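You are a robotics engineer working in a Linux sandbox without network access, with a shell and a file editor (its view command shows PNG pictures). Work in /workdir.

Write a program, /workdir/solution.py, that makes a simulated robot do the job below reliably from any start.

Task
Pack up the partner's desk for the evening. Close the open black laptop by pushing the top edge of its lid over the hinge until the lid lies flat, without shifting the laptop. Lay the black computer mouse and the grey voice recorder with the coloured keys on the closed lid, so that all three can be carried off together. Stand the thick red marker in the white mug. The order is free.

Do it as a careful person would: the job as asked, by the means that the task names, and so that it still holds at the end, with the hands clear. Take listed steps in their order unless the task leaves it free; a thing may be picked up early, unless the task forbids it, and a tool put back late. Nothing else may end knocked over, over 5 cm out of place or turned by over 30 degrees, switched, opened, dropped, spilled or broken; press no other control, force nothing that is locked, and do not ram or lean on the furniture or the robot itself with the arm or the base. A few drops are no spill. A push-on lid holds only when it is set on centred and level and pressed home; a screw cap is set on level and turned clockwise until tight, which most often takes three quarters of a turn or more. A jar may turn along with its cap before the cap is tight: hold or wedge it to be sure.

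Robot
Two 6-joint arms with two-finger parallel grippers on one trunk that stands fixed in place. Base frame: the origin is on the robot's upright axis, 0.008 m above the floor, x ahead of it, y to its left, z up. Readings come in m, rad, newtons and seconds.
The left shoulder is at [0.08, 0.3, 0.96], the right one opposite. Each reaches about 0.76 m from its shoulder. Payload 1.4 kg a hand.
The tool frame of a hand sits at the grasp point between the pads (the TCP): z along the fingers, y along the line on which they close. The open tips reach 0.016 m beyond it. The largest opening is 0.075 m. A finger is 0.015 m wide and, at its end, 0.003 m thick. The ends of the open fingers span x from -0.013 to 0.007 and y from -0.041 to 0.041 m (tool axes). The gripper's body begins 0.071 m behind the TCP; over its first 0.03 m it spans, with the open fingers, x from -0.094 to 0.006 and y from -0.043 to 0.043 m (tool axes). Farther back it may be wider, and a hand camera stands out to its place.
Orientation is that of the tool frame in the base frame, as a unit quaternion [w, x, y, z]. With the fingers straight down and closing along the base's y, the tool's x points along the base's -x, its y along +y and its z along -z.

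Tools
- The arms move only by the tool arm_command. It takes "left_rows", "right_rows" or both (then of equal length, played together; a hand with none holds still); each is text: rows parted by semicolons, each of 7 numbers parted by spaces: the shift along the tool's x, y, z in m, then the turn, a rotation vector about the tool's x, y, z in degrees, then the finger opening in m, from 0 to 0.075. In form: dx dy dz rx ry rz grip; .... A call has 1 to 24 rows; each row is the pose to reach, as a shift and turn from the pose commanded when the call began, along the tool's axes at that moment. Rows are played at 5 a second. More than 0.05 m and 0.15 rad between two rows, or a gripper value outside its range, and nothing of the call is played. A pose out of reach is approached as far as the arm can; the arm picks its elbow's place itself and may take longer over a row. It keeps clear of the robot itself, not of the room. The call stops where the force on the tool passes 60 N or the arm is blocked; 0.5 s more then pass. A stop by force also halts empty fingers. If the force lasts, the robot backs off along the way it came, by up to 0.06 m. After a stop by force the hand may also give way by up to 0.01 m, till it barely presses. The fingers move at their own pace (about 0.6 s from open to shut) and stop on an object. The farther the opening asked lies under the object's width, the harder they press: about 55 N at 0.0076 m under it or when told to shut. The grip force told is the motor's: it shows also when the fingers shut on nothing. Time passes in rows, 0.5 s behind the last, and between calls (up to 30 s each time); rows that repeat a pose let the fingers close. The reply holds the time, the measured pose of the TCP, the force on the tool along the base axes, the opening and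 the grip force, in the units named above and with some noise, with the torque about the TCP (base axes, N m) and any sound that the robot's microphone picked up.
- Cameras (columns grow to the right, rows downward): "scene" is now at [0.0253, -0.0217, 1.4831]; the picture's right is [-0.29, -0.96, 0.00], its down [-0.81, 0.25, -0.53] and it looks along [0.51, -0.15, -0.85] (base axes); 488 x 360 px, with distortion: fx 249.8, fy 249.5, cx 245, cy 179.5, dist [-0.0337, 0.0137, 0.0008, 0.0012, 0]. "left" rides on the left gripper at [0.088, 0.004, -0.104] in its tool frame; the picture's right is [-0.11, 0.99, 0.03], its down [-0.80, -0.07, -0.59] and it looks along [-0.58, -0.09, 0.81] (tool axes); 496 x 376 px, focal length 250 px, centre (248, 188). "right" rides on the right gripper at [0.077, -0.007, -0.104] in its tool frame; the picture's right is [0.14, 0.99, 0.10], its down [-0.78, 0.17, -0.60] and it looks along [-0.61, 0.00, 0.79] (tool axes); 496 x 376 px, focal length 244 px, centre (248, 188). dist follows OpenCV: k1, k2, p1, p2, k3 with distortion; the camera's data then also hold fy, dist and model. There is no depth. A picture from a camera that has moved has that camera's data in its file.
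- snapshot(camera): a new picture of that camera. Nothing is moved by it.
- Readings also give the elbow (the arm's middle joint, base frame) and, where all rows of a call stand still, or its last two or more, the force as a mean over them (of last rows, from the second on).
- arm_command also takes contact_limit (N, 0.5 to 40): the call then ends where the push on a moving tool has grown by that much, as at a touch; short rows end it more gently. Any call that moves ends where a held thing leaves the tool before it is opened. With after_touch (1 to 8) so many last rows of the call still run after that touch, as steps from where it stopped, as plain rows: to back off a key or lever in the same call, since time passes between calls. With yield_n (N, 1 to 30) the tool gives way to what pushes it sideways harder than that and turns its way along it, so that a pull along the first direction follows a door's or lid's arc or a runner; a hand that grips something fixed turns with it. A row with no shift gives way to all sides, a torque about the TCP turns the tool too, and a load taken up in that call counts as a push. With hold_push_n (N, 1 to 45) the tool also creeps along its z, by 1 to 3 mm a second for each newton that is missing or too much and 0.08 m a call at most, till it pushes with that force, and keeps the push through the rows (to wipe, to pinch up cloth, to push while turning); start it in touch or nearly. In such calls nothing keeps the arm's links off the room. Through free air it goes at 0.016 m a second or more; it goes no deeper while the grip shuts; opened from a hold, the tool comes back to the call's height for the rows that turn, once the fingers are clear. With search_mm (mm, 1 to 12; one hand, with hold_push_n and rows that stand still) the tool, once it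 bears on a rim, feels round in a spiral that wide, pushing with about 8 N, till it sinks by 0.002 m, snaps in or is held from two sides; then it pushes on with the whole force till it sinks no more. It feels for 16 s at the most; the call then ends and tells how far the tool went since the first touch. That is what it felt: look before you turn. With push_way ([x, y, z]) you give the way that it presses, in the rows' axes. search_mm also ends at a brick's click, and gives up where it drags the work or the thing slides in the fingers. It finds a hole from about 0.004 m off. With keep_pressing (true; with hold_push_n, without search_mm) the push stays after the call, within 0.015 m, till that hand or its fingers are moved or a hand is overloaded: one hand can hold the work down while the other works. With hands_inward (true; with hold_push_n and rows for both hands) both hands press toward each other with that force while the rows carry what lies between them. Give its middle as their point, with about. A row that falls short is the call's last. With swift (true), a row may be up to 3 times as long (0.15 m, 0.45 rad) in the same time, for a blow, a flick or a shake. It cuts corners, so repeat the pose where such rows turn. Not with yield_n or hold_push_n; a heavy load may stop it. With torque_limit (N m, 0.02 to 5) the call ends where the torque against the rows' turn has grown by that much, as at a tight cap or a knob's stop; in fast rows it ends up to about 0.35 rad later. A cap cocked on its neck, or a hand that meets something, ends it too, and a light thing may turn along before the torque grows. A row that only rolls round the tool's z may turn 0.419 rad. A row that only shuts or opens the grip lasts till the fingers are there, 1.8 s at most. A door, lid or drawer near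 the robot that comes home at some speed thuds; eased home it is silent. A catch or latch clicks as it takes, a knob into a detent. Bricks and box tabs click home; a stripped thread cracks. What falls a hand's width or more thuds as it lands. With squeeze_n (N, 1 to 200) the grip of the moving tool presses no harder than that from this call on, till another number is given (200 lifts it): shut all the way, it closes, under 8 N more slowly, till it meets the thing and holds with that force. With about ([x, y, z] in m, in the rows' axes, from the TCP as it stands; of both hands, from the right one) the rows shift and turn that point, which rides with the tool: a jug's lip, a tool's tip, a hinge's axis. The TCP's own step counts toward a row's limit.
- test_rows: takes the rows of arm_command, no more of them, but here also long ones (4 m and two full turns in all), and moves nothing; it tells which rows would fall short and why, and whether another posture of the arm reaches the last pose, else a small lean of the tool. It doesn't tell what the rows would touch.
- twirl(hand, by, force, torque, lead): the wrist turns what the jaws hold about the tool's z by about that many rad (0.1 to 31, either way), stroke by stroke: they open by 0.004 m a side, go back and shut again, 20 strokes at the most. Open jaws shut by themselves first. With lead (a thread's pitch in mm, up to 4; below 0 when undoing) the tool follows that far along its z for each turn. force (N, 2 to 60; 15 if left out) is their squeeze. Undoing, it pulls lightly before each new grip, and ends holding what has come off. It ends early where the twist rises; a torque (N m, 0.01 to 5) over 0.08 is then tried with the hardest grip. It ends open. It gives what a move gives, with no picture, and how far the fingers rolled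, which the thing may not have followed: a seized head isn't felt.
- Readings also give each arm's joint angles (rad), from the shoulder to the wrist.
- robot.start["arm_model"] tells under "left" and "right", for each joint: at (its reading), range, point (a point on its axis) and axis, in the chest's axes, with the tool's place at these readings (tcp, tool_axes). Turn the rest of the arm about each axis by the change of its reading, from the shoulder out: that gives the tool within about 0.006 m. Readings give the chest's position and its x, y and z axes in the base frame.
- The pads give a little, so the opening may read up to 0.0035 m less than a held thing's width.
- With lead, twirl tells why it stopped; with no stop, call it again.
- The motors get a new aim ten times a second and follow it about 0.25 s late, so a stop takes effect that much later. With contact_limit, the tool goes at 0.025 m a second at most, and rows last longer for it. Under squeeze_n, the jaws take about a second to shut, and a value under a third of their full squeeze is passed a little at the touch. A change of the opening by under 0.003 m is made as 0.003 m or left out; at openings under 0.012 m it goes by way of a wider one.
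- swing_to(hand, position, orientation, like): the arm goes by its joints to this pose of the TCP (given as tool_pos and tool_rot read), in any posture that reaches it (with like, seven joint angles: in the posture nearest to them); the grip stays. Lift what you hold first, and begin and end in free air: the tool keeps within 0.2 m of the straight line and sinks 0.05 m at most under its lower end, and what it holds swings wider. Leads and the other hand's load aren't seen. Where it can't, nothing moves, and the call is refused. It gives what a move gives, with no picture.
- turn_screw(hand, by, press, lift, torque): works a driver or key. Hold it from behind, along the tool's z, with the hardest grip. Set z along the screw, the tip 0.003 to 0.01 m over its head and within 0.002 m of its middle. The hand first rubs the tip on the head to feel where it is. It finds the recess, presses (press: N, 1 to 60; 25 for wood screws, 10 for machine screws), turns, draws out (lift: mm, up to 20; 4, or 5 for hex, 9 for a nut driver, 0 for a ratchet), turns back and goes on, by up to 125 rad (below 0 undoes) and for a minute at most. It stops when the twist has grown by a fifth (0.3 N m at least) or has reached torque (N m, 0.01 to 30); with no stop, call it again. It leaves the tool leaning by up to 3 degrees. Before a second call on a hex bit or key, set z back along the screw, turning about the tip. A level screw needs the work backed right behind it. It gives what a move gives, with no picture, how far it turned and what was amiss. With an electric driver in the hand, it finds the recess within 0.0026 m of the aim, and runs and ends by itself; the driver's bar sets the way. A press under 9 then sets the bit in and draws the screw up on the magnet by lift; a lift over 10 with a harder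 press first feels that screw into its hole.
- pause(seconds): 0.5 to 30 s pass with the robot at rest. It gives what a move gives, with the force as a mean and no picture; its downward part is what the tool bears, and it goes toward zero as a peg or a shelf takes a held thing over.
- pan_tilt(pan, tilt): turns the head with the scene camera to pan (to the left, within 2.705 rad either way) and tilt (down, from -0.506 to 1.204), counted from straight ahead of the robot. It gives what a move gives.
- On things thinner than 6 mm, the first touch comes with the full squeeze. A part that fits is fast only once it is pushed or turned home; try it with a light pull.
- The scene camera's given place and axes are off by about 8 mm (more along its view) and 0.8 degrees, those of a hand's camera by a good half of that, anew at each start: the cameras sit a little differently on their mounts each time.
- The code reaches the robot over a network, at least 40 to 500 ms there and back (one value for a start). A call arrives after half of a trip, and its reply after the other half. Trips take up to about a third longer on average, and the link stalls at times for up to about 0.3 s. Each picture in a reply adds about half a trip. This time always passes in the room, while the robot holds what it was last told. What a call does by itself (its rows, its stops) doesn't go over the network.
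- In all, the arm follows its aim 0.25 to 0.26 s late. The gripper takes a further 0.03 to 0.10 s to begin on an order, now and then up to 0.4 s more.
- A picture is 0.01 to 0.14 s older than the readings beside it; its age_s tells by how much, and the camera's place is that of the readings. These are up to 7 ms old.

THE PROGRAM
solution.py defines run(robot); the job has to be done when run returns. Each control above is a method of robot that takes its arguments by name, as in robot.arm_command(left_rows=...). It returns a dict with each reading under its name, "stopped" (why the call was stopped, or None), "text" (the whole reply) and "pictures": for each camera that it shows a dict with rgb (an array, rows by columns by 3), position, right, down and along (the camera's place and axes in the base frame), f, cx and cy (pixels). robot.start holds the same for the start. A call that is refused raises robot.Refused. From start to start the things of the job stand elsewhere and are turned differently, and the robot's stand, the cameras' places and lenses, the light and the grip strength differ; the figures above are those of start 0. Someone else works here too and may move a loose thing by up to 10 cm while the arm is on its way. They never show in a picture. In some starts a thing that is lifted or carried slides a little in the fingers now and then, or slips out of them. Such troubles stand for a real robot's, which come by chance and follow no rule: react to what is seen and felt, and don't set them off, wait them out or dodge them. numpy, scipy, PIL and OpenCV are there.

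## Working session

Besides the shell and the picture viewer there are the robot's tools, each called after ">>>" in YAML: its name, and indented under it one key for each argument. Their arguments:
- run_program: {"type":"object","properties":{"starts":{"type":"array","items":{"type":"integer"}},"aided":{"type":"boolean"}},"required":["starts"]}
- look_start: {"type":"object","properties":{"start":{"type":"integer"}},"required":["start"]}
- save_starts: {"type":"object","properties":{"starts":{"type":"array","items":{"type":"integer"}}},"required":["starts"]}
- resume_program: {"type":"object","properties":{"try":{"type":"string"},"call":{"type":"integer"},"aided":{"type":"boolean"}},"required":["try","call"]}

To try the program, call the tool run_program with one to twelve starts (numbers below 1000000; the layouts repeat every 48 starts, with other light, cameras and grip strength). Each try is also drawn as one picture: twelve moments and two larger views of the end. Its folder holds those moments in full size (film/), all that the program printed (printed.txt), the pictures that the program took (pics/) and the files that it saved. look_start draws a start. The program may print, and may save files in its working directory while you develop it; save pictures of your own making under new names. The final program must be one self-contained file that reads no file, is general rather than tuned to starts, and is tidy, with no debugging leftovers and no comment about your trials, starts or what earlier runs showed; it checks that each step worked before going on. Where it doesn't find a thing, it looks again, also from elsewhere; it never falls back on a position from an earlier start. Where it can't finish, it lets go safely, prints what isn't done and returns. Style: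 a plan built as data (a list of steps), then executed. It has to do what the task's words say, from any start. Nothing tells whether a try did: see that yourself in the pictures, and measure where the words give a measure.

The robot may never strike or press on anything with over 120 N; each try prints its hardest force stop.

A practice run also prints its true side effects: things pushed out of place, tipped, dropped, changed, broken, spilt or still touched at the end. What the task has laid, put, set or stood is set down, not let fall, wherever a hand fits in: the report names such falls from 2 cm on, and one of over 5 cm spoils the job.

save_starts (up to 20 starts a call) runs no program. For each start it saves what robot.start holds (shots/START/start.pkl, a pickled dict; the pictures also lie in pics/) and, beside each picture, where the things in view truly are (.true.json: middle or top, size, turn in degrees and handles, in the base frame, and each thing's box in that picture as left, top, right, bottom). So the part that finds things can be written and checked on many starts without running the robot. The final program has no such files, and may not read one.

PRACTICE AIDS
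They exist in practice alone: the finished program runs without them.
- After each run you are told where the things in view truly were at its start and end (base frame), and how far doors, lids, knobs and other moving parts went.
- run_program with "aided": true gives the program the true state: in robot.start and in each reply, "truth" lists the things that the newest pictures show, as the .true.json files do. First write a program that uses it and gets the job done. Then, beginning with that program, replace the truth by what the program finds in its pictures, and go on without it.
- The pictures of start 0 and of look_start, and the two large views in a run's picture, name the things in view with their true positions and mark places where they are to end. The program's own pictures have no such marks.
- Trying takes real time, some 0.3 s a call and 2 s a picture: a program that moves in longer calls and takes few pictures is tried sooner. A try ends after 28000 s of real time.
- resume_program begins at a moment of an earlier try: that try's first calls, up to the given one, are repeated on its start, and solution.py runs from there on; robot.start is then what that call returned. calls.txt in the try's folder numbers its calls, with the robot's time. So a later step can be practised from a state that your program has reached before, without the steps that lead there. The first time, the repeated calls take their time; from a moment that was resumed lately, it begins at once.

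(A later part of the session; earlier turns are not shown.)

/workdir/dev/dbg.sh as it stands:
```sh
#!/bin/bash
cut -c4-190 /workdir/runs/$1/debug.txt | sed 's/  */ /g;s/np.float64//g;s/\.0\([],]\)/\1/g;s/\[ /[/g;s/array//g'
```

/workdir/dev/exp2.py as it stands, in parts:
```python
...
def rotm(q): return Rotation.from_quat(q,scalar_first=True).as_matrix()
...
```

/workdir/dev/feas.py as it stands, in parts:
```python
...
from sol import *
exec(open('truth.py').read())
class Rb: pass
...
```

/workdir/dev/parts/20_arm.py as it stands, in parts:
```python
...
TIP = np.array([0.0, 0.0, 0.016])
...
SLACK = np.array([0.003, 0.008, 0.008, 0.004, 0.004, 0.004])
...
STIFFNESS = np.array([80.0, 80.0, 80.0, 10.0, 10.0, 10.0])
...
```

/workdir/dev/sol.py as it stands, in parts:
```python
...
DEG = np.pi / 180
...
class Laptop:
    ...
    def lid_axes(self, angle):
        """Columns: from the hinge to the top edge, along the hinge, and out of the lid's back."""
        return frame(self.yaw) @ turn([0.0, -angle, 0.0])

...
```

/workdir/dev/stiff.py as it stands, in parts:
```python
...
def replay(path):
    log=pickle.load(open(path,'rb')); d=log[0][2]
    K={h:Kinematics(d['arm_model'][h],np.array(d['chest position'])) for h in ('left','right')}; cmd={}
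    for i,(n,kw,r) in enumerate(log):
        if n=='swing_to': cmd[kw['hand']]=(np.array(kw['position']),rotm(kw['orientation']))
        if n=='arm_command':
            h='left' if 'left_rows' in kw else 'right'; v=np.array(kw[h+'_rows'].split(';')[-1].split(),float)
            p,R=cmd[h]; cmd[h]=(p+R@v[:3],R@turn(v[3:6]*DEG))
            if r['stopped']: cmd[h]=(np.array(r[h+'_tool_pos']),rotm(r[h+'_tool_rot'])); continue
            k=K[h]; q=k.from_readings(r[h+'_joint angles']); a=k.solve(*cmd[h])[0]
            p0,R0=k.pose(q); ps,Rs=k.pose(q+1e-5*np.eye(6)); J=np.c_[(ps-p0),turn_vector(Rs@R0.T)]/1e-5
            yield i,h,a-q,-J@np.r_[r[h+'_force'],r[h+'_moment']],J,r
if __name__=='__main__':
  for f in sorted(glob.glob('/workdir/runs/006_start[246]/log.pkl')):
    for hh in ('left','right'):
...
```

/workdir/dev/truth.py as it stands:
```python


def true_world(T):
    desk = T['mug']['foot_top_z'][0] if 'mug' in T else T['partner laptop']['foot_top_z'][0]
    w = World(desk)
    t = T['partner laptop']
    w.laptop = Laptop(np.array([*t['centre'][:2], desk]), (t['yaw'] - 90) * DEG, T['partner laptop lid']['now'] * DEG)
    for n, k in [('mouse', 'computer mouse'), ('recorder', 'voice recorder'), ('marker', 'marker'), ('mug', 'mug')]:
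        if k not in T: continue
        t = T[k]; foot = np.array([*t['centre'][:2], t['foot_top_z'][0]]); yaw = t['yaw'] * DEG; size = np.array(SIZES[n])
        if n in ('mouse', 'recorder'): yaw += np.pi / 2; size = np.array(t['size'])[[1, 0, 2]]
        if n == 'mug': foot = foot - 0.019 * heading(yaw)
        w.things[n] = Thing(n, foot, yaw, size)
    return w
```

>>> run_program:
  starts: [4,7,8,9,16,15]
  aided: true

```text
start 4: the program ran to its end; ended at 72 s after 87 calls; force stops 0; side effects: none; picture: runs/014_start4/film.png
truly, at the start (base frame, m): partner laptop lid middle [0.682, -0.181, 0.898], turned to 101.5 degrees (shut 0.0, open 105.0); computer mouse middle [0.642, 0.173, 0.776], turned 101.0 degrees; partner laptop middle [0.536, -0.175, 0.766], turned -92.0 degrees; voice recorder middle [0.458, 0.126, 0.769], turned 97.0 degrees; marker middle [0.517, 0.249, 0.767], turned -71.0 degrees; mug middle [0.624, 0.305, 0.806], turned 178.0 degrees; partner laptop print key middle [0.574, -0.326, 0.772], slid to -0.0 (shut 0.0, open 0.002); voice recorder record key middle [0.462, 0.127, 0.782], slid to -0.0 (shut 0.0, open 0.002); voice recorder stop key middle [0.483, 0.13, 0.782], slid to -0.0 (shut 0.0, open 0.002); voice recorder play key middle [0.505, 0.132, 0.782], slid to -0.0 (shut 0.0, open 0.002); partner laptop power key middle [0.628, -0.328, 0.772], slid to -0.0 (shut 0.0, open 0.002)
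truly, at the end (base frame, m): partner laptop lid middle [0.574, -0.177, 0.868], turned to 46.8 degrees (shut 0.0, open 105.0); computer mouse middle [0.642, 0.173, 0.776], turned 101.0 degrees; partner laptop middle [0.536, -0.175, 0.766], turned -92.0 degrees; voice recorder middle [0.458, 0.126, 0.769], turned 97.0 degrees; marker middle [0.517, 0.249, 0.767], turned -71.0 degrees; mug middle [0.624, 0.305, 0.806], turned 178.0 degrees; voice recorder record key middle [0.462, 0.127, 0.782], slid to -0.0 (shut 0.0, open 0.002); voice recorder stop key middle [0.483, 0.13, 0.782], slid to -0.0 (shut 0.0, open 0.002); voice recorder play key middle [0.505, 0.132, 0.782], slid to -0.0 (shut 0.0, open 0.002); costs sheet middle [0.868, -0.134, 0.759], its own corners [[0.908, -0.053, 0.758], [0.804, -0.069, 0.758], [0.828, -0.215, 0.758], [0.931, -0.199, 0.758]], 100% lying open
truly, parts that move: partner laptop lid turns from 0 (shut) to 105 (open) degrees: 101.5 at the start, 46.8 to 101.5 on the way, 46.8 at the end; partner laptop print key slides from 0 (shut) to 2 (open) mm: -0 at the start, -0 to -0 on the way, -0 at the end; voice recorder record key slides from 0 (shut) to 2 (open) mm: -0 at the start, -0 to -0 on the way, -0 at the end; voice recorder stop key slides from 0 (shut) to 2 (open) mm: -0 at the start, -0 to -0 on the way, -0 at the end; voice recorder play key slides from 0 (shut) to 2 (open) mm: -0 at the start, -0 to -0 on the way, -0 at the end; partner laptop power key slides from 0 (shut) to 2 (open) mm: -0 at the start, -0 to -0 on the way, -0 at the end
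no clear way for the left arm
~~~^^^^^^^^^^^^^^^^^^^^^^^^^^^^^^^^^^^^^^^^
  File "solution.py", line 621, in route
    raise Setback(f"no clear way for the {arm.side} arm")
<run_path>.Setback: no clear way for the left arm

During handling of the above exception, another exception occurred:

Traceback (most recent call last):
  File "solution.py", line 1046, in run
    _run(Logged())
    ~~~~^^^^^^^^^^
  File "solution.py", line 1016, in run
    job.survey()
    ~~~~~~~~~~^^
  File "solution.py", line 834, in survey
    self.move(arm, arm.rest)
    ~~~~~~~~~^^^^^^^^^^^^^^^
  File "solution.py", line 826, in move
    arm.follow(route(self.world, arm, posture, load, ignore), pace=0.04 if load is None else 0.025)
               ~~~~~^^^^^^^^^^^^^^^^^^^^^^^^^^^^^^^^^^^^^^^^
  File "solution.py", line 621, in route
    raise Setback(f"no clear way for the {arm.side} arm")
<run_path>.Setback: no clear way for the left arm

start 7: the program ran to its end; ended at 120 s after 156 calls; force stops 0; side effects: none; picture: runs/014_start7/film.png
truly, at the start (base frame, m): partner laptop lid middle [0.476, -0.271, 0.885], turned to 105.0 degrees (shut 0.0, open 105.0); computer mouse middle [0.591, 0.054, 0.767], turned -90.0 degrees; partner laptop middle [0.49, -0.119, 0.755], turned 175.0 degrees; voice recorder middle [0.408, 0.135, 0.758], turned 91.0 degrees; marker middle [0.416, 0.276, 0.756], turned 173.0 degrees; mug middle [0.549, 0.222, 0.795], turned 63.0 degrees; voice recorder record key middle [0.412, 0.135, 0.771], slid to -0.0 (shut 0.0, open 0.002); voice recorder stop key middle [0.434, 0.135, 0.771], slid to -0.0 (shut 0.0, open 0.002); voice recorder play key middle [0.456, 0.135, 0.771], slid to -0.0 (shut 0.0, open 0.002); partner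 laptop power key middle [0.332, -0.202, 0.762], slid to -0.0 (shut 0.0, open 0.002); partner laptop print key middle [0.337, -0.149, 0.762], slid to -0.0 (shut 0.0, open 0.002); summons sheet middle [0.777, 0.434, 0.748], its own corners [[0.626, 0.535, 0.748], [0.632, 0.325, 0.748], [0.928, 0.333, 0.748], [0.923, 0.543, 0.747]], 100% lying open
truly, at the end (base frame, m): partner laptop lid middle [0.485, -0.17, 0.868], turned to 54.9 degrees (shut 0.0, open 105.0); computer mouse middle [0.591, 0.054, 0.767], turned -90.0 degrees; partner laptop middle [0.49, -0.119, 0.755], turned 175.0 degrees; voice recorder middle [0.408, 0.135, 0.758], turned 91.0 degrees; marker middle [0.416, 0.276, 0.756], turned 173.0 degrees; mug middle [0.549, 0.222, 0.795], turned 63.0 degrees; partner laptop print key middle [0.337, -0.148, 0.762], slid to -0.0 (shut 0.0, open 0.002); voice recorder record key middle [0.412, 0.135, 0.771], slid to -0.0 (shut 0.0, open 0.002); voice recorder stop key middle [0.434, 0.135, 0.771], slid to -0.0 (shut 0.0, open 0.002); voice recorder play key middle [0.456, 0.135, 0.771], slid to -0.0 (shut 0.0, open 0.002)
truly, parts that move: partner laptop lid turns from 0 (shut) to 105 (open) degrees: 105 at the start, 54.9 to 105 on the way, 54.9 at the end; voice recorder record key slides from 0 (shut) to 2 (open) mm: -0 at the start, -0 to -0 on the way, -0 at the end; voice recorder stop key slides from 0 (shut) to 2 (open) mm: -0 at the start, -0 to -0 on the way, -0 at the end; voice recorder play key slides from 0 (shut) to 2 (open) mm: -0 at the start, -0 to -0 on the way, -0 at the end; partner laptop power key slides from 0 (shut) to 2 (open) mm: -0 at the start, -0 to -0 on the way, -0 at the end; partner laptop print key slides from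 0 (shut) to 2 (open) mm: -0 at the start, -0 to -0 on the way, -0 at the end
the lid does not give way

start 8: the program ran to its end; ended at 181 s after 561 calls; force stops 0; side effects: none; picture: runs/014_start8/film.png
truly, at the start (base frame, m): partner laptop lid middle [0.741, -0.101, 0.897], turned to 105.0 degrees (shut 0.0, open 105.0); computer mouse middle [0.625, 0.131, 0.78], turned 71.0 degrees; partner laptop middle [0.589, -0.122, 0.767], turned -82.0 degrees; voice recorder middle [0.452, 0.141, 0.77], turned -100.0 degrees; marker middle [0.422, 0.315, 0.768], turned -117.0 degrees; mug middle [0.593, 0.291, 0.807], turned 78.0 degrees; voice recorder play key middle [0.405, 0.15, 0.783], slid to -0.0 (shut 0.0, open 0.002); voice recorder stop key middle [0.426, 0.146, 0.783], slid to -0.0 (shut 0.0, open 0.002); voice recorder record key middle [0.448, 0.142, 0.783], slid to -0.0 (shut 0.0, open 0.002); partner laptop print key middle [0.654, -0.264, 0.774], slid to -0.0 (shut 0.0, open 0.002); partner laptop power key middle [0.706, -0.256, 0.774], slid to -0.0 (shut 0.0, open 0.002); summons sheet middle [0.765, 0.515, 0.76], its own corners [[0.599, 0.591, 0.76], [0.638, 0.384, 0.76], [0.93, 0.44, 0.76], [0.891, 0.646, 0.76]], 100% lying open
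truly, at the end (base frame, m): partner laptop lid middle [0.636, -0.116, 0.876], turned to 52.2 degrees (shut 0.0, open 105.0); computer mouse middle [0.625, 0.131, 0.78], turned 71.0 degrees; partner laptop middle [0.589, -0.123, 0.767], turned -82.0 degrees; voice recorder middle [0.452, 0.141, 0.77], turned -100.0 degrees; marker middle [0.422, 0.315, 0.768], turned -117.0 degrees; mug middle [0.593, 0.291, 0.807], turned 78.0 degrees; voice recorder play key middle [0.405, 0.15, 0.783], slid to -0.0 (shut 0.0, open 0.002); voice recorder stop key middle [0.426, 0.146, 0.783], slid to -0.0 (shut 0.0, open 0.002); voice recorder record key middle [0.448, 0.142, 0.783], slid to -0.0 (shut 0.0, open 0.002)
truly, parts that move: partner laptop lid turns from 0 (shut) to 105 (open) degrees: 105 at the start, 52.2 to 105.2 on the way, 52.2 at the end; voice recorder play key slides from 0 (shut) to 2 (open) mm: -0 at the start, -0 to -0 on the way, -0 at the end; voice recorder stop key slides from 0 (shut) to 2 (open) mm: -0 at the start, -0 to -0 on the way, -0 at the end; voice recorder record key slides from 0 (shut) to 2 (open) mm: -0 at the start, -0 to -0 on the way, -0 at the end; partner laptop print key slides from 0 (shut) to 2 (open) mm: -0 at the start, -0 to -0 on the way, -0 at the end; partner laptop power key slides from 0 (shut) to 2 (open) mm: -0 at the start, -0 to -0 on the way, -0 at the end
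the lid does not give way

start 9: the program ran to its end; ended at 159 s after 162 calls; force stops 0; side effects: none; picture: runs/014_start9/film.png
truly, at the start (base frame, m): partner laptop lid middle [0.582, -0.206, 0.881], turned to 105.0 degrees (shut 0.0, open 105.0); computer mouse middle [0.643, 0.152, 0.762], turned 75.0 degrees; partner laptop middle [0.585, -0.054, 0.751], turned 179.0 degrees; voice recorder middle [0.477, 0.182, 0.755], turned 10.0 degrees; marker middle [0.443, 0.379, 0.753], turned 77.0 degrees; mug middle [0.526, 0.36, 0.791], turned -150.0 degrees; voice recorder record key middle [0.478, 0.178, 0.768], slid to -0.0 (shut 0.0, open 0.002); partner laptop power key middle [0.434, -0.148, 0.758], slid to -0.0 (shut 0.0, open 0.002); voice recorder stop key middle [0.482, 0.156, 0.768], slid to -0.0 (shut 0.0, open 0.002); voice recorder play key middle [0.485, 0.134, 0.768], slid to -0.0 (shut 0.0, open 0.002); partner laptop print key middle [0.435, -0.094, 0.758], slid to -0.0 (shut 0.0, open 0.002)
truly, at the end (base frame, m): partner laptop lid middle [0.584, -0.112, 0.869], turned to 59.1 degrees (shut 0.0, open 105.0); computer mouse middle [0.643, 0.152, 0.762], turned 75.0 degrees; partner laptop middle [0.585, -0.053, 0.751], turned 179.0 degrees; voice recorder middle [0.477, 0.182, 0.755], turned 10.0 degrees; marker middle [0.443, 0.379, 0.753], turned 77.0 degrees; mug middle [0.526, 0.36, 0.791], turned -150.0 degrees; voice recorder record key middle [0.478, 0.178, 0.768], slid to -0.0 (shut 0.0, open 0.002); voice recorder stop key middle [0.482, 0.156, 0.768], slid to -0.0 (shut 0.0, open 0.002)
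truly, parts that move: partner laptop lid turns from 0 (shut) to 105 (open) degrees: 105 at the start, 59.1 to 105 on the way, 59.1 at the end; voice recorder record key slides from 0 (shut) to 2 (open) mm: -0 at the start, -0 to -0 on the way, -0 at the end; partner laptop power key slides from 0 (shut) to 2 (open) mm: -0 at the start, -0 to -0 on the way, -0 at the end; voice recorder stop key slides from 0 (shut) to 2 (open) mm: -0 at the start, -0 to -0 on the way, -0 at the end; voice recorder play key slides from 0 (shut) to 2 (open) mm: -0 at the start, -0 to -0 on the way, -0 at the end; partner laptop print key slides from 0 (shut) to 2 (open) mm: -0 at the start, -0 to -0 on the way, -0 at the end
the lid does not give way

start 16: the program ran to its end; ended at 81 s after 73 calls; force stops 0; side effects: none; picture: runs/014_start16/film.png
truly, at the start (base frame, m): partner laptop lid middle [0.669, -0.204, 0.881], turned to 105.0 degrees (shut 0.0, open 105.0); computer mouse middle [0.607, 0.12, 0.762], turned 174.0 degrees; partner laptop middle [0.517, -0.194, 0.751], turned -94.0 degrees; voice recorder middle [0.425, 0.215, 0.755], turned -172.0 degrees; marker middle [0.396, 0.359, 0.753], turned -28.0 degrees; mug middle [0.546, 0.306, 0.791], turned 110.0 degrees; voice recorder play key middle [0.418, 0.262, 0.767], slid to -0.0 (shut 0.0, open 0.002); voice recorder stop key middle [0.421, 0.24, 0.767], slid to -0.0 (shut 0.0, open 0.002); voice recorder record key middle [0.424, 0.219, 0.767], slid to -0.0 (shut 0.0, open 0.002); partner laptop print key middle [0.55, -0.346, 0.758], slid to -0.0 (shut 0.0, open 0.002); partner laptop power key middle [0.603, -0.35, 0.758], slid to -0.0 (shut 0.0, open 0.002); court diary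 middle [0.825, 0.208, 0.784], turned -72.0 degrees; summons sheet middle [0.761, 0.52, 0.744], its own corners [[0.599, 0.602, 0.744], [0.63, 0.394, 0.744], [0.924, 0.439, 0.744], [0.892, 0.646, 0.744]], 100% lying open
truly, at the end (base frame, m): partner laptop lid middle [0.668, -0.204, 0.882], turned to 104.5 degrees (shut 0.0, open 105.0); computer mouse middle [0.607, 0.12, 0.762], turned 174.0 degrees; partner laptop middle [0.517, -0.194, 0.751], turned -94.0 degrees; voice recorder middle [0.425, 0.215, 0.755], turned -172.0 degrees; marker middle [0.396, 0.359, 0.753], turned -28.0 degrees; mug middle [0.546, 0.306, 0.791], turned 110.0 degrees; voice recorder play key middle [0.418, 0.262, 0.767], slid to -0.0 (shut 0.0, open 0.002); voice recorder stop key middle [0.421, 0.24, 0.767], slid to -0.0 (shut 0.0, open 0.002); voice recorder record key middle [0.424, 0.219, 0.767], slid to -0.0 (shut 0.0, open 0.002); partner laptop print key middle [0.55, -0.346, 0.758], slid to -0.0 (shut 0.0, open 0.002)
truly, parts that move: partner laptop lid turns from 0 (shut) to 105 (open) degrees: 105 at the start, 104.5 to 105 on the way, 104.5 at the end; voice recorder play key slides from 0 (shut) to 2 (open) mm: -0 at the start, -0 to -0 on the way, -0 at the end; voice recorder stop key slides from 0 (shut) to 2 (open) mm: -0 at the start, -0 to -0 on the way, -0 at the end; voice recorder record key slides from 0 (shut) to 2 (open) mm: -0 at the start, -0 to -0 on the way, -0 at the end; partner laptop print key slides from 0 (shut) to 2 (open) mm: -0 at the start, -0 to -0 on the way, -0 at the end; partner laptop power key slides from 0 (shut) to 2 (open) mm: -0 at the start, -0 to -0 on the way, -0 at the end

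start 15: the program ran to its end; ended at 133 s after 153 calls; force stops 0; side effects: none; picture: runs/014_start15/film.png
truly, at the start (base frame, m): partner laptop lid middle [0.519, -0.221, 0.892], turned to 101.0 degrees (shut 0.0, open 105.0); computer mouse middle [0.679, 0.148, 0.771], turned -156.0 degrees; partner laptop middle [0.656, -0.173, 0.76], turned 109.0 degrees; voice recorder middle [0.589, 0.135, 0.763], turned -8.0 degrees; marker middle [0.519, 0.171, 0.761], turned -86.0 degrees; mug middle [0.644, 0.323, 0.8], turned 28.0 degrees; partner laptop power key middle [0.515, -0.064, 0.767], slid to -0.0 (shut 0.0, open 0.002); voice recorder play key middle [0.583, 0.087, 0.776], slid to -0.0 (shut 0.0, open 0.002); partner laptop print key middle [0.566, -0.047, 0.767], slid to -0.0 (shut 0.0, open 0.002)
truly, at the end (base frame, m): partner laptop lid middle [0.519, -0.221, 0.892], turned to 101.0 degrees (shut 0.0, open 105.0); computer mouse middle [0.679, 0.148, 0.771], turned -156.0 degrees; partner laptop middle [0.656, -0.173, 0.76], turned 109.0 degrees; voice recorder middle [0.589, 0.135, 0.763], turned -8.0 degrees; marker middle [0.519, 0.171, 0.761], turned -86.0 degrees; mug middle [0.644, 0.323, 0.8], turned 28.0 degrees
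truly, parts that move: partner laptop lid turns from 0 (shut) to 105 (open) degrees: 101 at the start, 101 to 101 on the way, 101 at the end; partner laptop power key slides from 0 (shut) to 2 (open) mm: -0 at the start, -0 to -0 on the way, -0 at the end; voice recorder play key slides from 0 (shut) to 2 (open) mm: -0 at the start, -0 to -0 on the way, -0 at the end; partner laptop print key slides from 0 (shut) to 2 (open) mm: -0 at the start, -0 to -0 on the way, -0 at the end
the lid does not give way
```

```bash
cd /workdir/dev && for r in $(ls ../runs | grep ^014); do echo == $r $(grep -c '# lid' ../runs/$r/debug.txt); ./dbg.sh $r | grep -E 'plan|miss|call|leaving|end|stopped|give' | cut -c1-170 | head -12; done; grep -m2 '# test' ../runs/014_start7/debug.txt | cut -c1-700
```

```text
== 014_start15 60
 plan right 0.9288 [15.3 45. 0.25]
 test {'stopped': None, 'text': 'every row is in reach', 'every row is in reach': ''}
 test {'stopped': None, 'text': 'every row is in reach', 'every row is in reach': ''}
 miss -0.0003
 lid does not give way
== 014_start16 15
 plan right 0.9336 [25.51 41. 0.65]
 test {'stopped': None, 'text': 'every row is in reach', 'every row is in reach': ''}
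 test {'stopped': None, 'text': 'every row is in reach', 'every row is in reach': ''}
 miss 0.0108
 leaving
 end (104.5, [0, 0], 0, 0)
== 014_start4 21
 plan right 0.9305 [22.39 45.5 0.25]
 test {'stopped': None, 'text': 'every row is in reach', 'every row is in reach': ''}
 test {'stopped': None, 'text': 'every row is in reach', 'every row is in reach': ''}
 miss 0.0336
 leaving
 call 81 ['left hand out of reach, approached as far as the arm can: row 4 (row 4: the arm would meet the other arm; short by 0.006 m and 0.0 rad)']
ceback (most recent call last):
== 014_start7 60
 plan right 0.2841 [28.71 37. 0.65]
 test {'stopped': None, 'text': 'every row is in reach', 'every row is in reach': ''}
 test {'stopped': None, 'text': 'every row is in reach', 'every row is in reach': ''}
 miss -0.0016
 lid does not give way
== 014_start8 60
 plan left 1.5436 [24.8 41. 0.25]
 test {'stopped': None, 'text': 'every row is in reach', 'every row is in reach': ''}
 test {'stopped': None, 'text': 'every row is in reach', 'every row is in reach': ''}
 miss 0.0173
 leaving
 call 80 ['right hand out of reach, approached as far as the arm can: row 3 (row 3: the arm would meet the other arm; short by 0.026 m and 0.0 rad)']
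 call 81 ['right hand out of reach, approached as far as the arm can: row 1 (row 1: the arm would meet the other arm; short by 0.012 m and 0.052 rad)']
 test {'stopped': None, 'text': 'left hand would fall short: row 1 (row 1: the arm would meet the other arm; short by 0.057 m and 0.175 rad; no clear posture reaches the 
 test {'stopped': None, 'text': 'left hand would fall short: row 1 (row 1: the arm would meet the other arm; short by 0.057 m and 0.175 rad; no clear posture reaches the 
 test {'stopped': None, 'text': 'left hand would fall short: row 1 (row 1: the arm would meet the other arm; short by 0.057 m and 0.175 rad; no clear posture reaches the 
 test {'stopped': None, 'text': 'left hand would fall short: row 1 (row 1: the arm would meet the other arm; short by 0.052 m and 0.14 rad; no clear posture reaches the l
 test {'stopped': None, 'text': 'left hand would fall short: row 1 (row 1: the arm would meet the other arm; short by 0.047 m and 0.14 rad; no clear posture reaches the l
== 014_start9 60
 plan right 0.3936 [26. 37. 0.65]
 test {'stopped': None, 'text': 'every row is in reach', 'every row is in reach': ''}
 test {'stopped': None, 'text': 'every row is in reach', 'every row is in reach': ''}
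 miss -0.001
 lid does not give way
  # test {'stopped': None, 'text': 'every row is in reach', 'every row is in reach': ''}
  # test {'stopped': None, 'text': 'every row is in reach', 'every row is in reach': ''}
```

```bash
cd /workdir/dev && cat > lidlog.py <<'E'
from stiff import *
exec(open('truth.py').read())
f=sys.argv[1]; T={}; hand=sys.argv[4] if len(sys.argv)>4 else 'right'; fm=lambda a,k=0:' '.join('%.*f'%(k,x) for x in a)
for i,h,l,t,J,r in replay('../runs/'+f+'/log.pkl'):
    T.update({t['name']:t for t in r['truth']})
    if h==hand and int(sys.argv[2])<=i<=int(sys.argv[3]):
        L=true_world(T).laptop; A=L.lid_axes(L.angle); R=rotm(r[h+'_tool_rot'])
        F=np.linalg.lstsq(J[:,:3]/(STIFFNESS*SLACK)[:,None],l/SLACK,rcond=None)[0]
        print(i,'%.1f'%(L.angle/DEG),'tip',fm((r[h+'_tool_pos']+R@TIP-L.hinge)@A*1000),'F',fm(F@A),'rd',fm(-np.array(r[h+'_force'])@A),'lag',fm(l*100),'n',fm(A[:,2]@R,2))
E
echo 15; python3 lidlog.py 014_start15 8 44; echo 16; python3 lidlog.py 014_start16 8 48; echo 7;  python3 lidlog.py 014_start7 44 70;  echo 4;  python3 lidlog.py 014_start4 8 70
```

```text
15
8 101.0 tip 293 136 25 F -0 -0 -2 rd -4 -0 1 lag 0 1 1 -1 0 -0 n 0.19 0.34 -0.92
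18 101.0 tip 209 136 40 F -1 -0 -2 rd -4 1 1 lag -0 1 1 -2 -0 -0 n 0.19 0.34 -0.92
20 101.0 tip 213 135 7 F -3 -0 -7 rd -5 3 -12 lag -0 2 -3 -1 -1 -0 n 0.18 0.32 -0.93
22 101.0 tip 205 135 11 F -2 -0 -3 rd 3 -1 -1 lag -0 -0 -1 1 -1 0 n 0.20 0.36 -0.91
26 101.0 tip 200 134 11 F -1 0 -3 rd -2 1 -2 lag -0 1 -0 -1 -1 0 n 0.21 0.36 -0.91
28 101.0 tip 193 136 10 F -2 -0 -4 rd -2 -1 -1 lag -0 1 0 -1 -0 0 n 0.21 0.37 -0.90
30 101.0 tip 185 138 9 F -1 -0 -3 rd -4 1 0 lag -0 1 0 -1 -0 0 n 0.21 0.37 -0.90
32 101.0 tip 181 138 9 F 0 -0 -1 rd -3 4 -5 lag -0 1 -1 -1 1 0 n 0.21 0.38 -0.90
34 101.0 tip 183 138 8 F -0 -0 -2 rd 1 2 -3 lag -0 0 -1 -1 -0 0 n 0.21 0.37 -0.91
36 101.0 tip 183 138 8 F -1 -0 -2 rd -0 2 -3 lag -0 1 -1 -1 -0 0 n 0.21 0.37 -0.91
38 101.0 tip 182 137 8 F -1 -0 -3 rd -3 1 -4 lag -0 1 -1 -1 -0 0 n 0.21 0.37 -0.91
40 101.0 tip 183 137 8 F -2 -0 -4 rd -2 1 -4 lag -0 1 -1 -1 -1 0 n 0.21 0.37 -0.91
42 101.0 tip 182 137 8 F -3 -0 -4 rd -1 1 -4 lag -0 1 -1 -0 -1 0 n 0.21 0.37 -0.90
44 101.0 tip 180 137 8 F -2 -0 -3 rd 2 -1 -1 lag -0 1 -1 0 -0 0 n 0.21 0.38 -0.90
16
8 105.0 tip 292 -131 28 F -0 -0 1 rd 4 -3 8 lag -0 1 -1 -0 -0 -0 n -0.03 -0.24 0.97
15 105.0 tip 256 -135 46 F -0 1 -2 rd -3 5 -9 lag -0 0 -3 2 -0 -0 n -0.03 -0.24 0.97
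17 105.0 tip 240 -132 46 F -3 1 -5 rd -7 4 -10 lag 1 2 1 10 -0 -0 n 0.02 -0.24 0.97
21 105.0 tip 236 -132 42 F -8 -1 -0 rd -9 -0 -2 lag 1 8 3 19 -2 0 n -0.04 -0.25 0.97
23 105.0 tip 236 -132 42 F -7 1 -6 rd -10 3 -10 lag 2 4 5 20 -2 0 n -0.03 -0.24 0.97
27 105.0 tip 232 -133 38 F -10 1 -9 rd -13 -2 -7 lag 4 6 7 28 -4 1 n -0.05 -0.25 0.97
31 104.9 tip 230 -133 35 F -13 0 -11 rd -15 -1 -12 lag 5 9 8 37 -7 2 n -0.06 -0.25 0.97
35 104.9 tip 226 -133 34 F -15 1 -16 rd -17 0 -17 lag 6 9 9 44 -8 2 n -0.07 -0.25 0.96
39 104.8 tip 229 -134 30 F -13 0 -19 rd -11 -4 -12 lag 7 6 9 42 -10 3 n -0.08 -0.26 0.96
41 104.8 tip 230 -135 23 F -13 0 -18 rd -13 -2 -12 lag 7 7 8 41 -10 3 n -0.12 -0.26 0.96
43 104.7 tip 230 -135 19 F -13 0 -19 rd -15 -0 -18 lag 8 6 8 43 -11 3 n -0.13 -0.26 0.96
45 104.5 tip 84 -159 -60 F -2 1 -3 rd 2 -0 0 lag -1 2 -2 8 -2 1 n -0.53 -0.43 0.73
46 104.5 tip 77 -159 -61 F 1 0 -1 rd -4 5 -9 lag 0 -1 -0 -0 1 0 n -0.54 -0.44 0.72
7
45 92.3 tip 192 134 23 F -20 0 -16 rd -14 -2 -19 lag 8 6 3 -7 -23 0 n 0.50 -0.83 -0.23
47 86.6 tip 190 133 21 F -18 0 -17 rd -10 -5 -18 lag 7 5 3 -9 -20 1 n 0.55 -0.76 -0.34
49 80.8 tip 188 130 18 F -14 1 -17 rd -7 -2 -19 lag 7 6 1 -9 -18 0 n 0.58 -0.68 -0.44
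53 73.7 tip 186 127 14 F -12 0 -16 rd -4 -4 -19 lag 6 5 1 -11 -14 0 n 0.61 -0.58 -0.55
57 65.8 tip 183 118 16 F -8 1 -14 rd -3 -1 -19 lag 6 6 1 -10 -14 0 n 0.67 -0.51 -0.54
59 61.8 tip 182 114 14 F -6 0 -13 rd -5 2 -18 lag 6 6 1 -10 -14 0 n 0.67 -0.46 -0.58
61 59.6 tip 181 112 12 F -5 0 -14 rd -2 1 -20 lag 7 6 2 -11 -15 1 n 0.66 -0.44 -0.61
63 58.8 tip 180 112 11 F -5 1 -14 rd -3 2 -19 lag 6 6 2 -11 -16 1 n 0.65 -0.44 -0.62
65 58.2 tip 180 112 10 F -4 1 -15 rd -5 5 -21 lag 7 6 2 -11 -16 1 n 0.64 -0.43 -0.63
67 58.0 tip 180 112 10 F -4 1 -15 rd -4 3 -19 lag 7 6 3 -12 -16 2 n 0.64 -0.43 -0.64
69 57.8 tip 180 111 10 F -4 1 -16 rd -5 5 -19 lag 7 6 3 -12 -17 2 n 0.64 -0.43 -0.64
4
8 101.5 tip 294 -75 26 F -1 0 -1 rd -1 0 -3 lag 0 4 -6 3 0 -0 n -0.08 -0.03 1.00
15 101.5 tip 278 -80 40 F -1 0 1 rd -2 -0 1 lag 0 3 -2 2 0 -0 n -0.06 -0.03 1.00
17 101.5 tip 273 -84 38 F -5 0 1 rd -9 3 -6 lag 0 5 4 12 -0 -0 n 0.02 -0.03 1.00
21 101.5 tip 275 -82 40 F -7 0 -4 rd -8 1 -6 lag 2 5 4 19 -1 -0 n -0.07 -0.03 1.00
25 101.5 tip 273 -82 35 F -9 0 -8 rd -7 -1 -4 lag 3 6 3 24 -1 -0 n -0.09 -0.02 1.00
29 101.4 tip 269 -84 30 F -13 0 -10 rd -11 1 -8 lag 3 9 4 34 -3 -0 n -0.11 -0.02 0.99
31 101.4 tip 266 -85 26 F -15 1 -14 rd -13 -1 -9 lag 4 10 6 42 -3 -0 n -0.11 -0.01 0.99
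35 101.3 tip 266 -86 23 F -15 0 -17 rd -12 -1 -11 lag 5 9 6 44 -3 -0 n -0.11 0.01 0.99
39 100.5 tip 266 -86 22 F -15 0 -20 rd -8 -4 -10 lag 6 8 5 45 -3 -0 n -0.13 0.03 0.99
41 98.0 tip 265 -84 25 F -14 -0 -19 rd -5 -7 -4 lag 6 9 2 44 -3 0 n -0.21 0.05 0.98
43 96.7 tip 265 -84 24 F -15 -0 -19 rd -9 -3 -15 lag 6 8 4 44 -4 0 n -0.24 0.08 0.97
45 94.4 tip 263 -84 25 F -13 -0 -18 rd -9 -3 -13 lag 6 8 4 42 -4 -0 n -0.31 0.07 0.95
47 92.8 tip 261 -85 25 F -12 -0 -18 rd -10 -1 -14 lag 5 7 8 41 -4 0 n -0.36 0.05 0.93
49 91.2 tip 258 -85 24 F -12 -0 -18 rd -9 -1 -13 lag 5 8 6 42 -5 0 n -0.40 0.03 0.92
53 87.9 tip 255 -86 25 F -11 0 -18 rd -5 -8 -5 lag 5 8 6 42 -6 1 n -0.49 -0.04 0.87
55 84.5 tip 252 -88 26 F -12 0 -18 rd -8 -5 -9 lag 4 8 7 41 -8 2 n -0.55 -0.17 0.82
59 76.8 tip 243 -90 31 F -13 1 -16 rd -9 -7 -5 lag 3 10 10 36 -12 6 n -0.52 -0.55 0.65
61 73.8 tip 237 -95 24 F -13 1 -16 rd -13 -1 -13 lag 3 11 8 34 -15 8 n -0.31 -0.78 0.54
63 70.0 tip 233 -97 18 F -12 1 -16 rd -12 -0 -13 lag 3 11 9 32 -16 9 n -0.28 -0.85 0.44
67 65.6 tip 230 -98 13 F -11 1 -16 rd -11 1 -15 lag 3 11 9 29 -18 9 n -0.23 -0.92 0.32
69 59.3 tip 228 -98 9 F -10 2 -16 rd -9 2 -16 lag 2 10 8 24 -19 8 n -0.15 -0.98 0.15
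```

```bash
cd /workdir/dev && python3 lidlog.py 014_start4 70 90; ./dbg.sh 014_start4 | grep -A4 leaving; python3 lidlog.py 014_start8 14 100 left | awk 'NR%2'
```

```text
71 52.7 tip 227 -98 7 F -7 1 -15 rd -9 -3 -14 lag 2 10 7 20 -18 6 n -0.09 -1.00 -0.02
73 49.8 tip 227 -98 5 F -5 1 -15 rd -7 1 -15 lag 2 10 7 19 -17 3 n -0.07 -0.99 -0.10
77 46.9 tip 227 -98 5 F -6 1 -14 rd -7 1 -16 lag 2 9 8 16 -18 3 n -0.05 -0.99 -0.14
78 46.8 tip 229 -94 12 F -0 -1 -1 rd -2 -5 4 lag 0 1 0 1 -2 -0 n -0.07 -0.99 -0.12
82 46.8 tip 229 -94 13 F 0 0 -0 rd 1 3 -4 lag -0 0 -1 1 -0 -0 n -0.07 -0.99 -0.12
83 46.8 tip 267 -93 48 F 0 0 -1 rd -0 -6 6 lag 0 1 -2 1 -0 0 n -0.07 -0.99 -0.11
 leaving
 call 81 ['left hand out of reach, approached as far as the arm can: row 4 (row 4: the arm would meet the other arm; short by 0.006 m and 0.0 rad)']
clear way for the left arm
^^^^^^^^^^^^^^^^^^^^^^^^^^^^^^^^^^^^^^^^
ile "solution.py", line 621, in route
15 105.0 tip 282 -137 27 F 2 3 5 rd 0 3 4 lag -0 -4 9 -5 -0 -0 n 0.03 0.49 0.87
21 105.2 tip 250 -136 31 F -10 2 0 rd -8 5 7 lag -2 9 6 23 4 -0 n 0.00 0.49 0.87
25 105.2 tip 247 -137 26 F -11 1 0 rd -11 -0 -3 lag -2 8 7 27 3 1 n -0.02 0.48 0.88
29 104.4 tip 244 -136 23 F -11 1 -3 rd -11 0 -5 lag -3 8 7 27 6 0 n -0.09 0.46 0.88
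35 101.5 tip 240 -135 22 F -13 2 -4 rd -12 3 -5 lag -5 10 6 32 8 -0 n -0.21 0.43 0.88
43 98.6 tip 244 -137 22 F -5 0 -3 rd -5 -1 -6 lag -2 3 2 12 3 0 n -0.31 0.39 0.87
49 95.3 tip 240 -135 21 F -8 5 1 rd -8 4 -1 lag -4 3 14 13 6 -1 n -0.41 0.37 0.83
57 93.0 tip 240 -136 23 F -5 1 -5 rd -8 1 -5 lag -3 5 2 16 5 -0 n -0.44 0.35 0.83
61 89.5 tip 238 -135 21 F -7 2 -5 rd -8 -1 -10 lag -3 6 4 18 6 -1 n -0.45 0.42 0.79
65 80.5 tip 235 -133 19 F -6 1 -4 rd -6 0 -5 lag -3 7 1 16 4 -1 n -0.56 0.55 0.62
69 69.8 tip 231 -130 14 F -5 1 -4 rd -7 2 -3 lag -2 5 4 12 3 -1 n -0.31 0.89 0.32
75 52.3 tip 220 -128 7 F -3 0 -3 rd -4 3 2 lag -1 3 3 5 1 -1 n -0.22 0.96 -0.18
```

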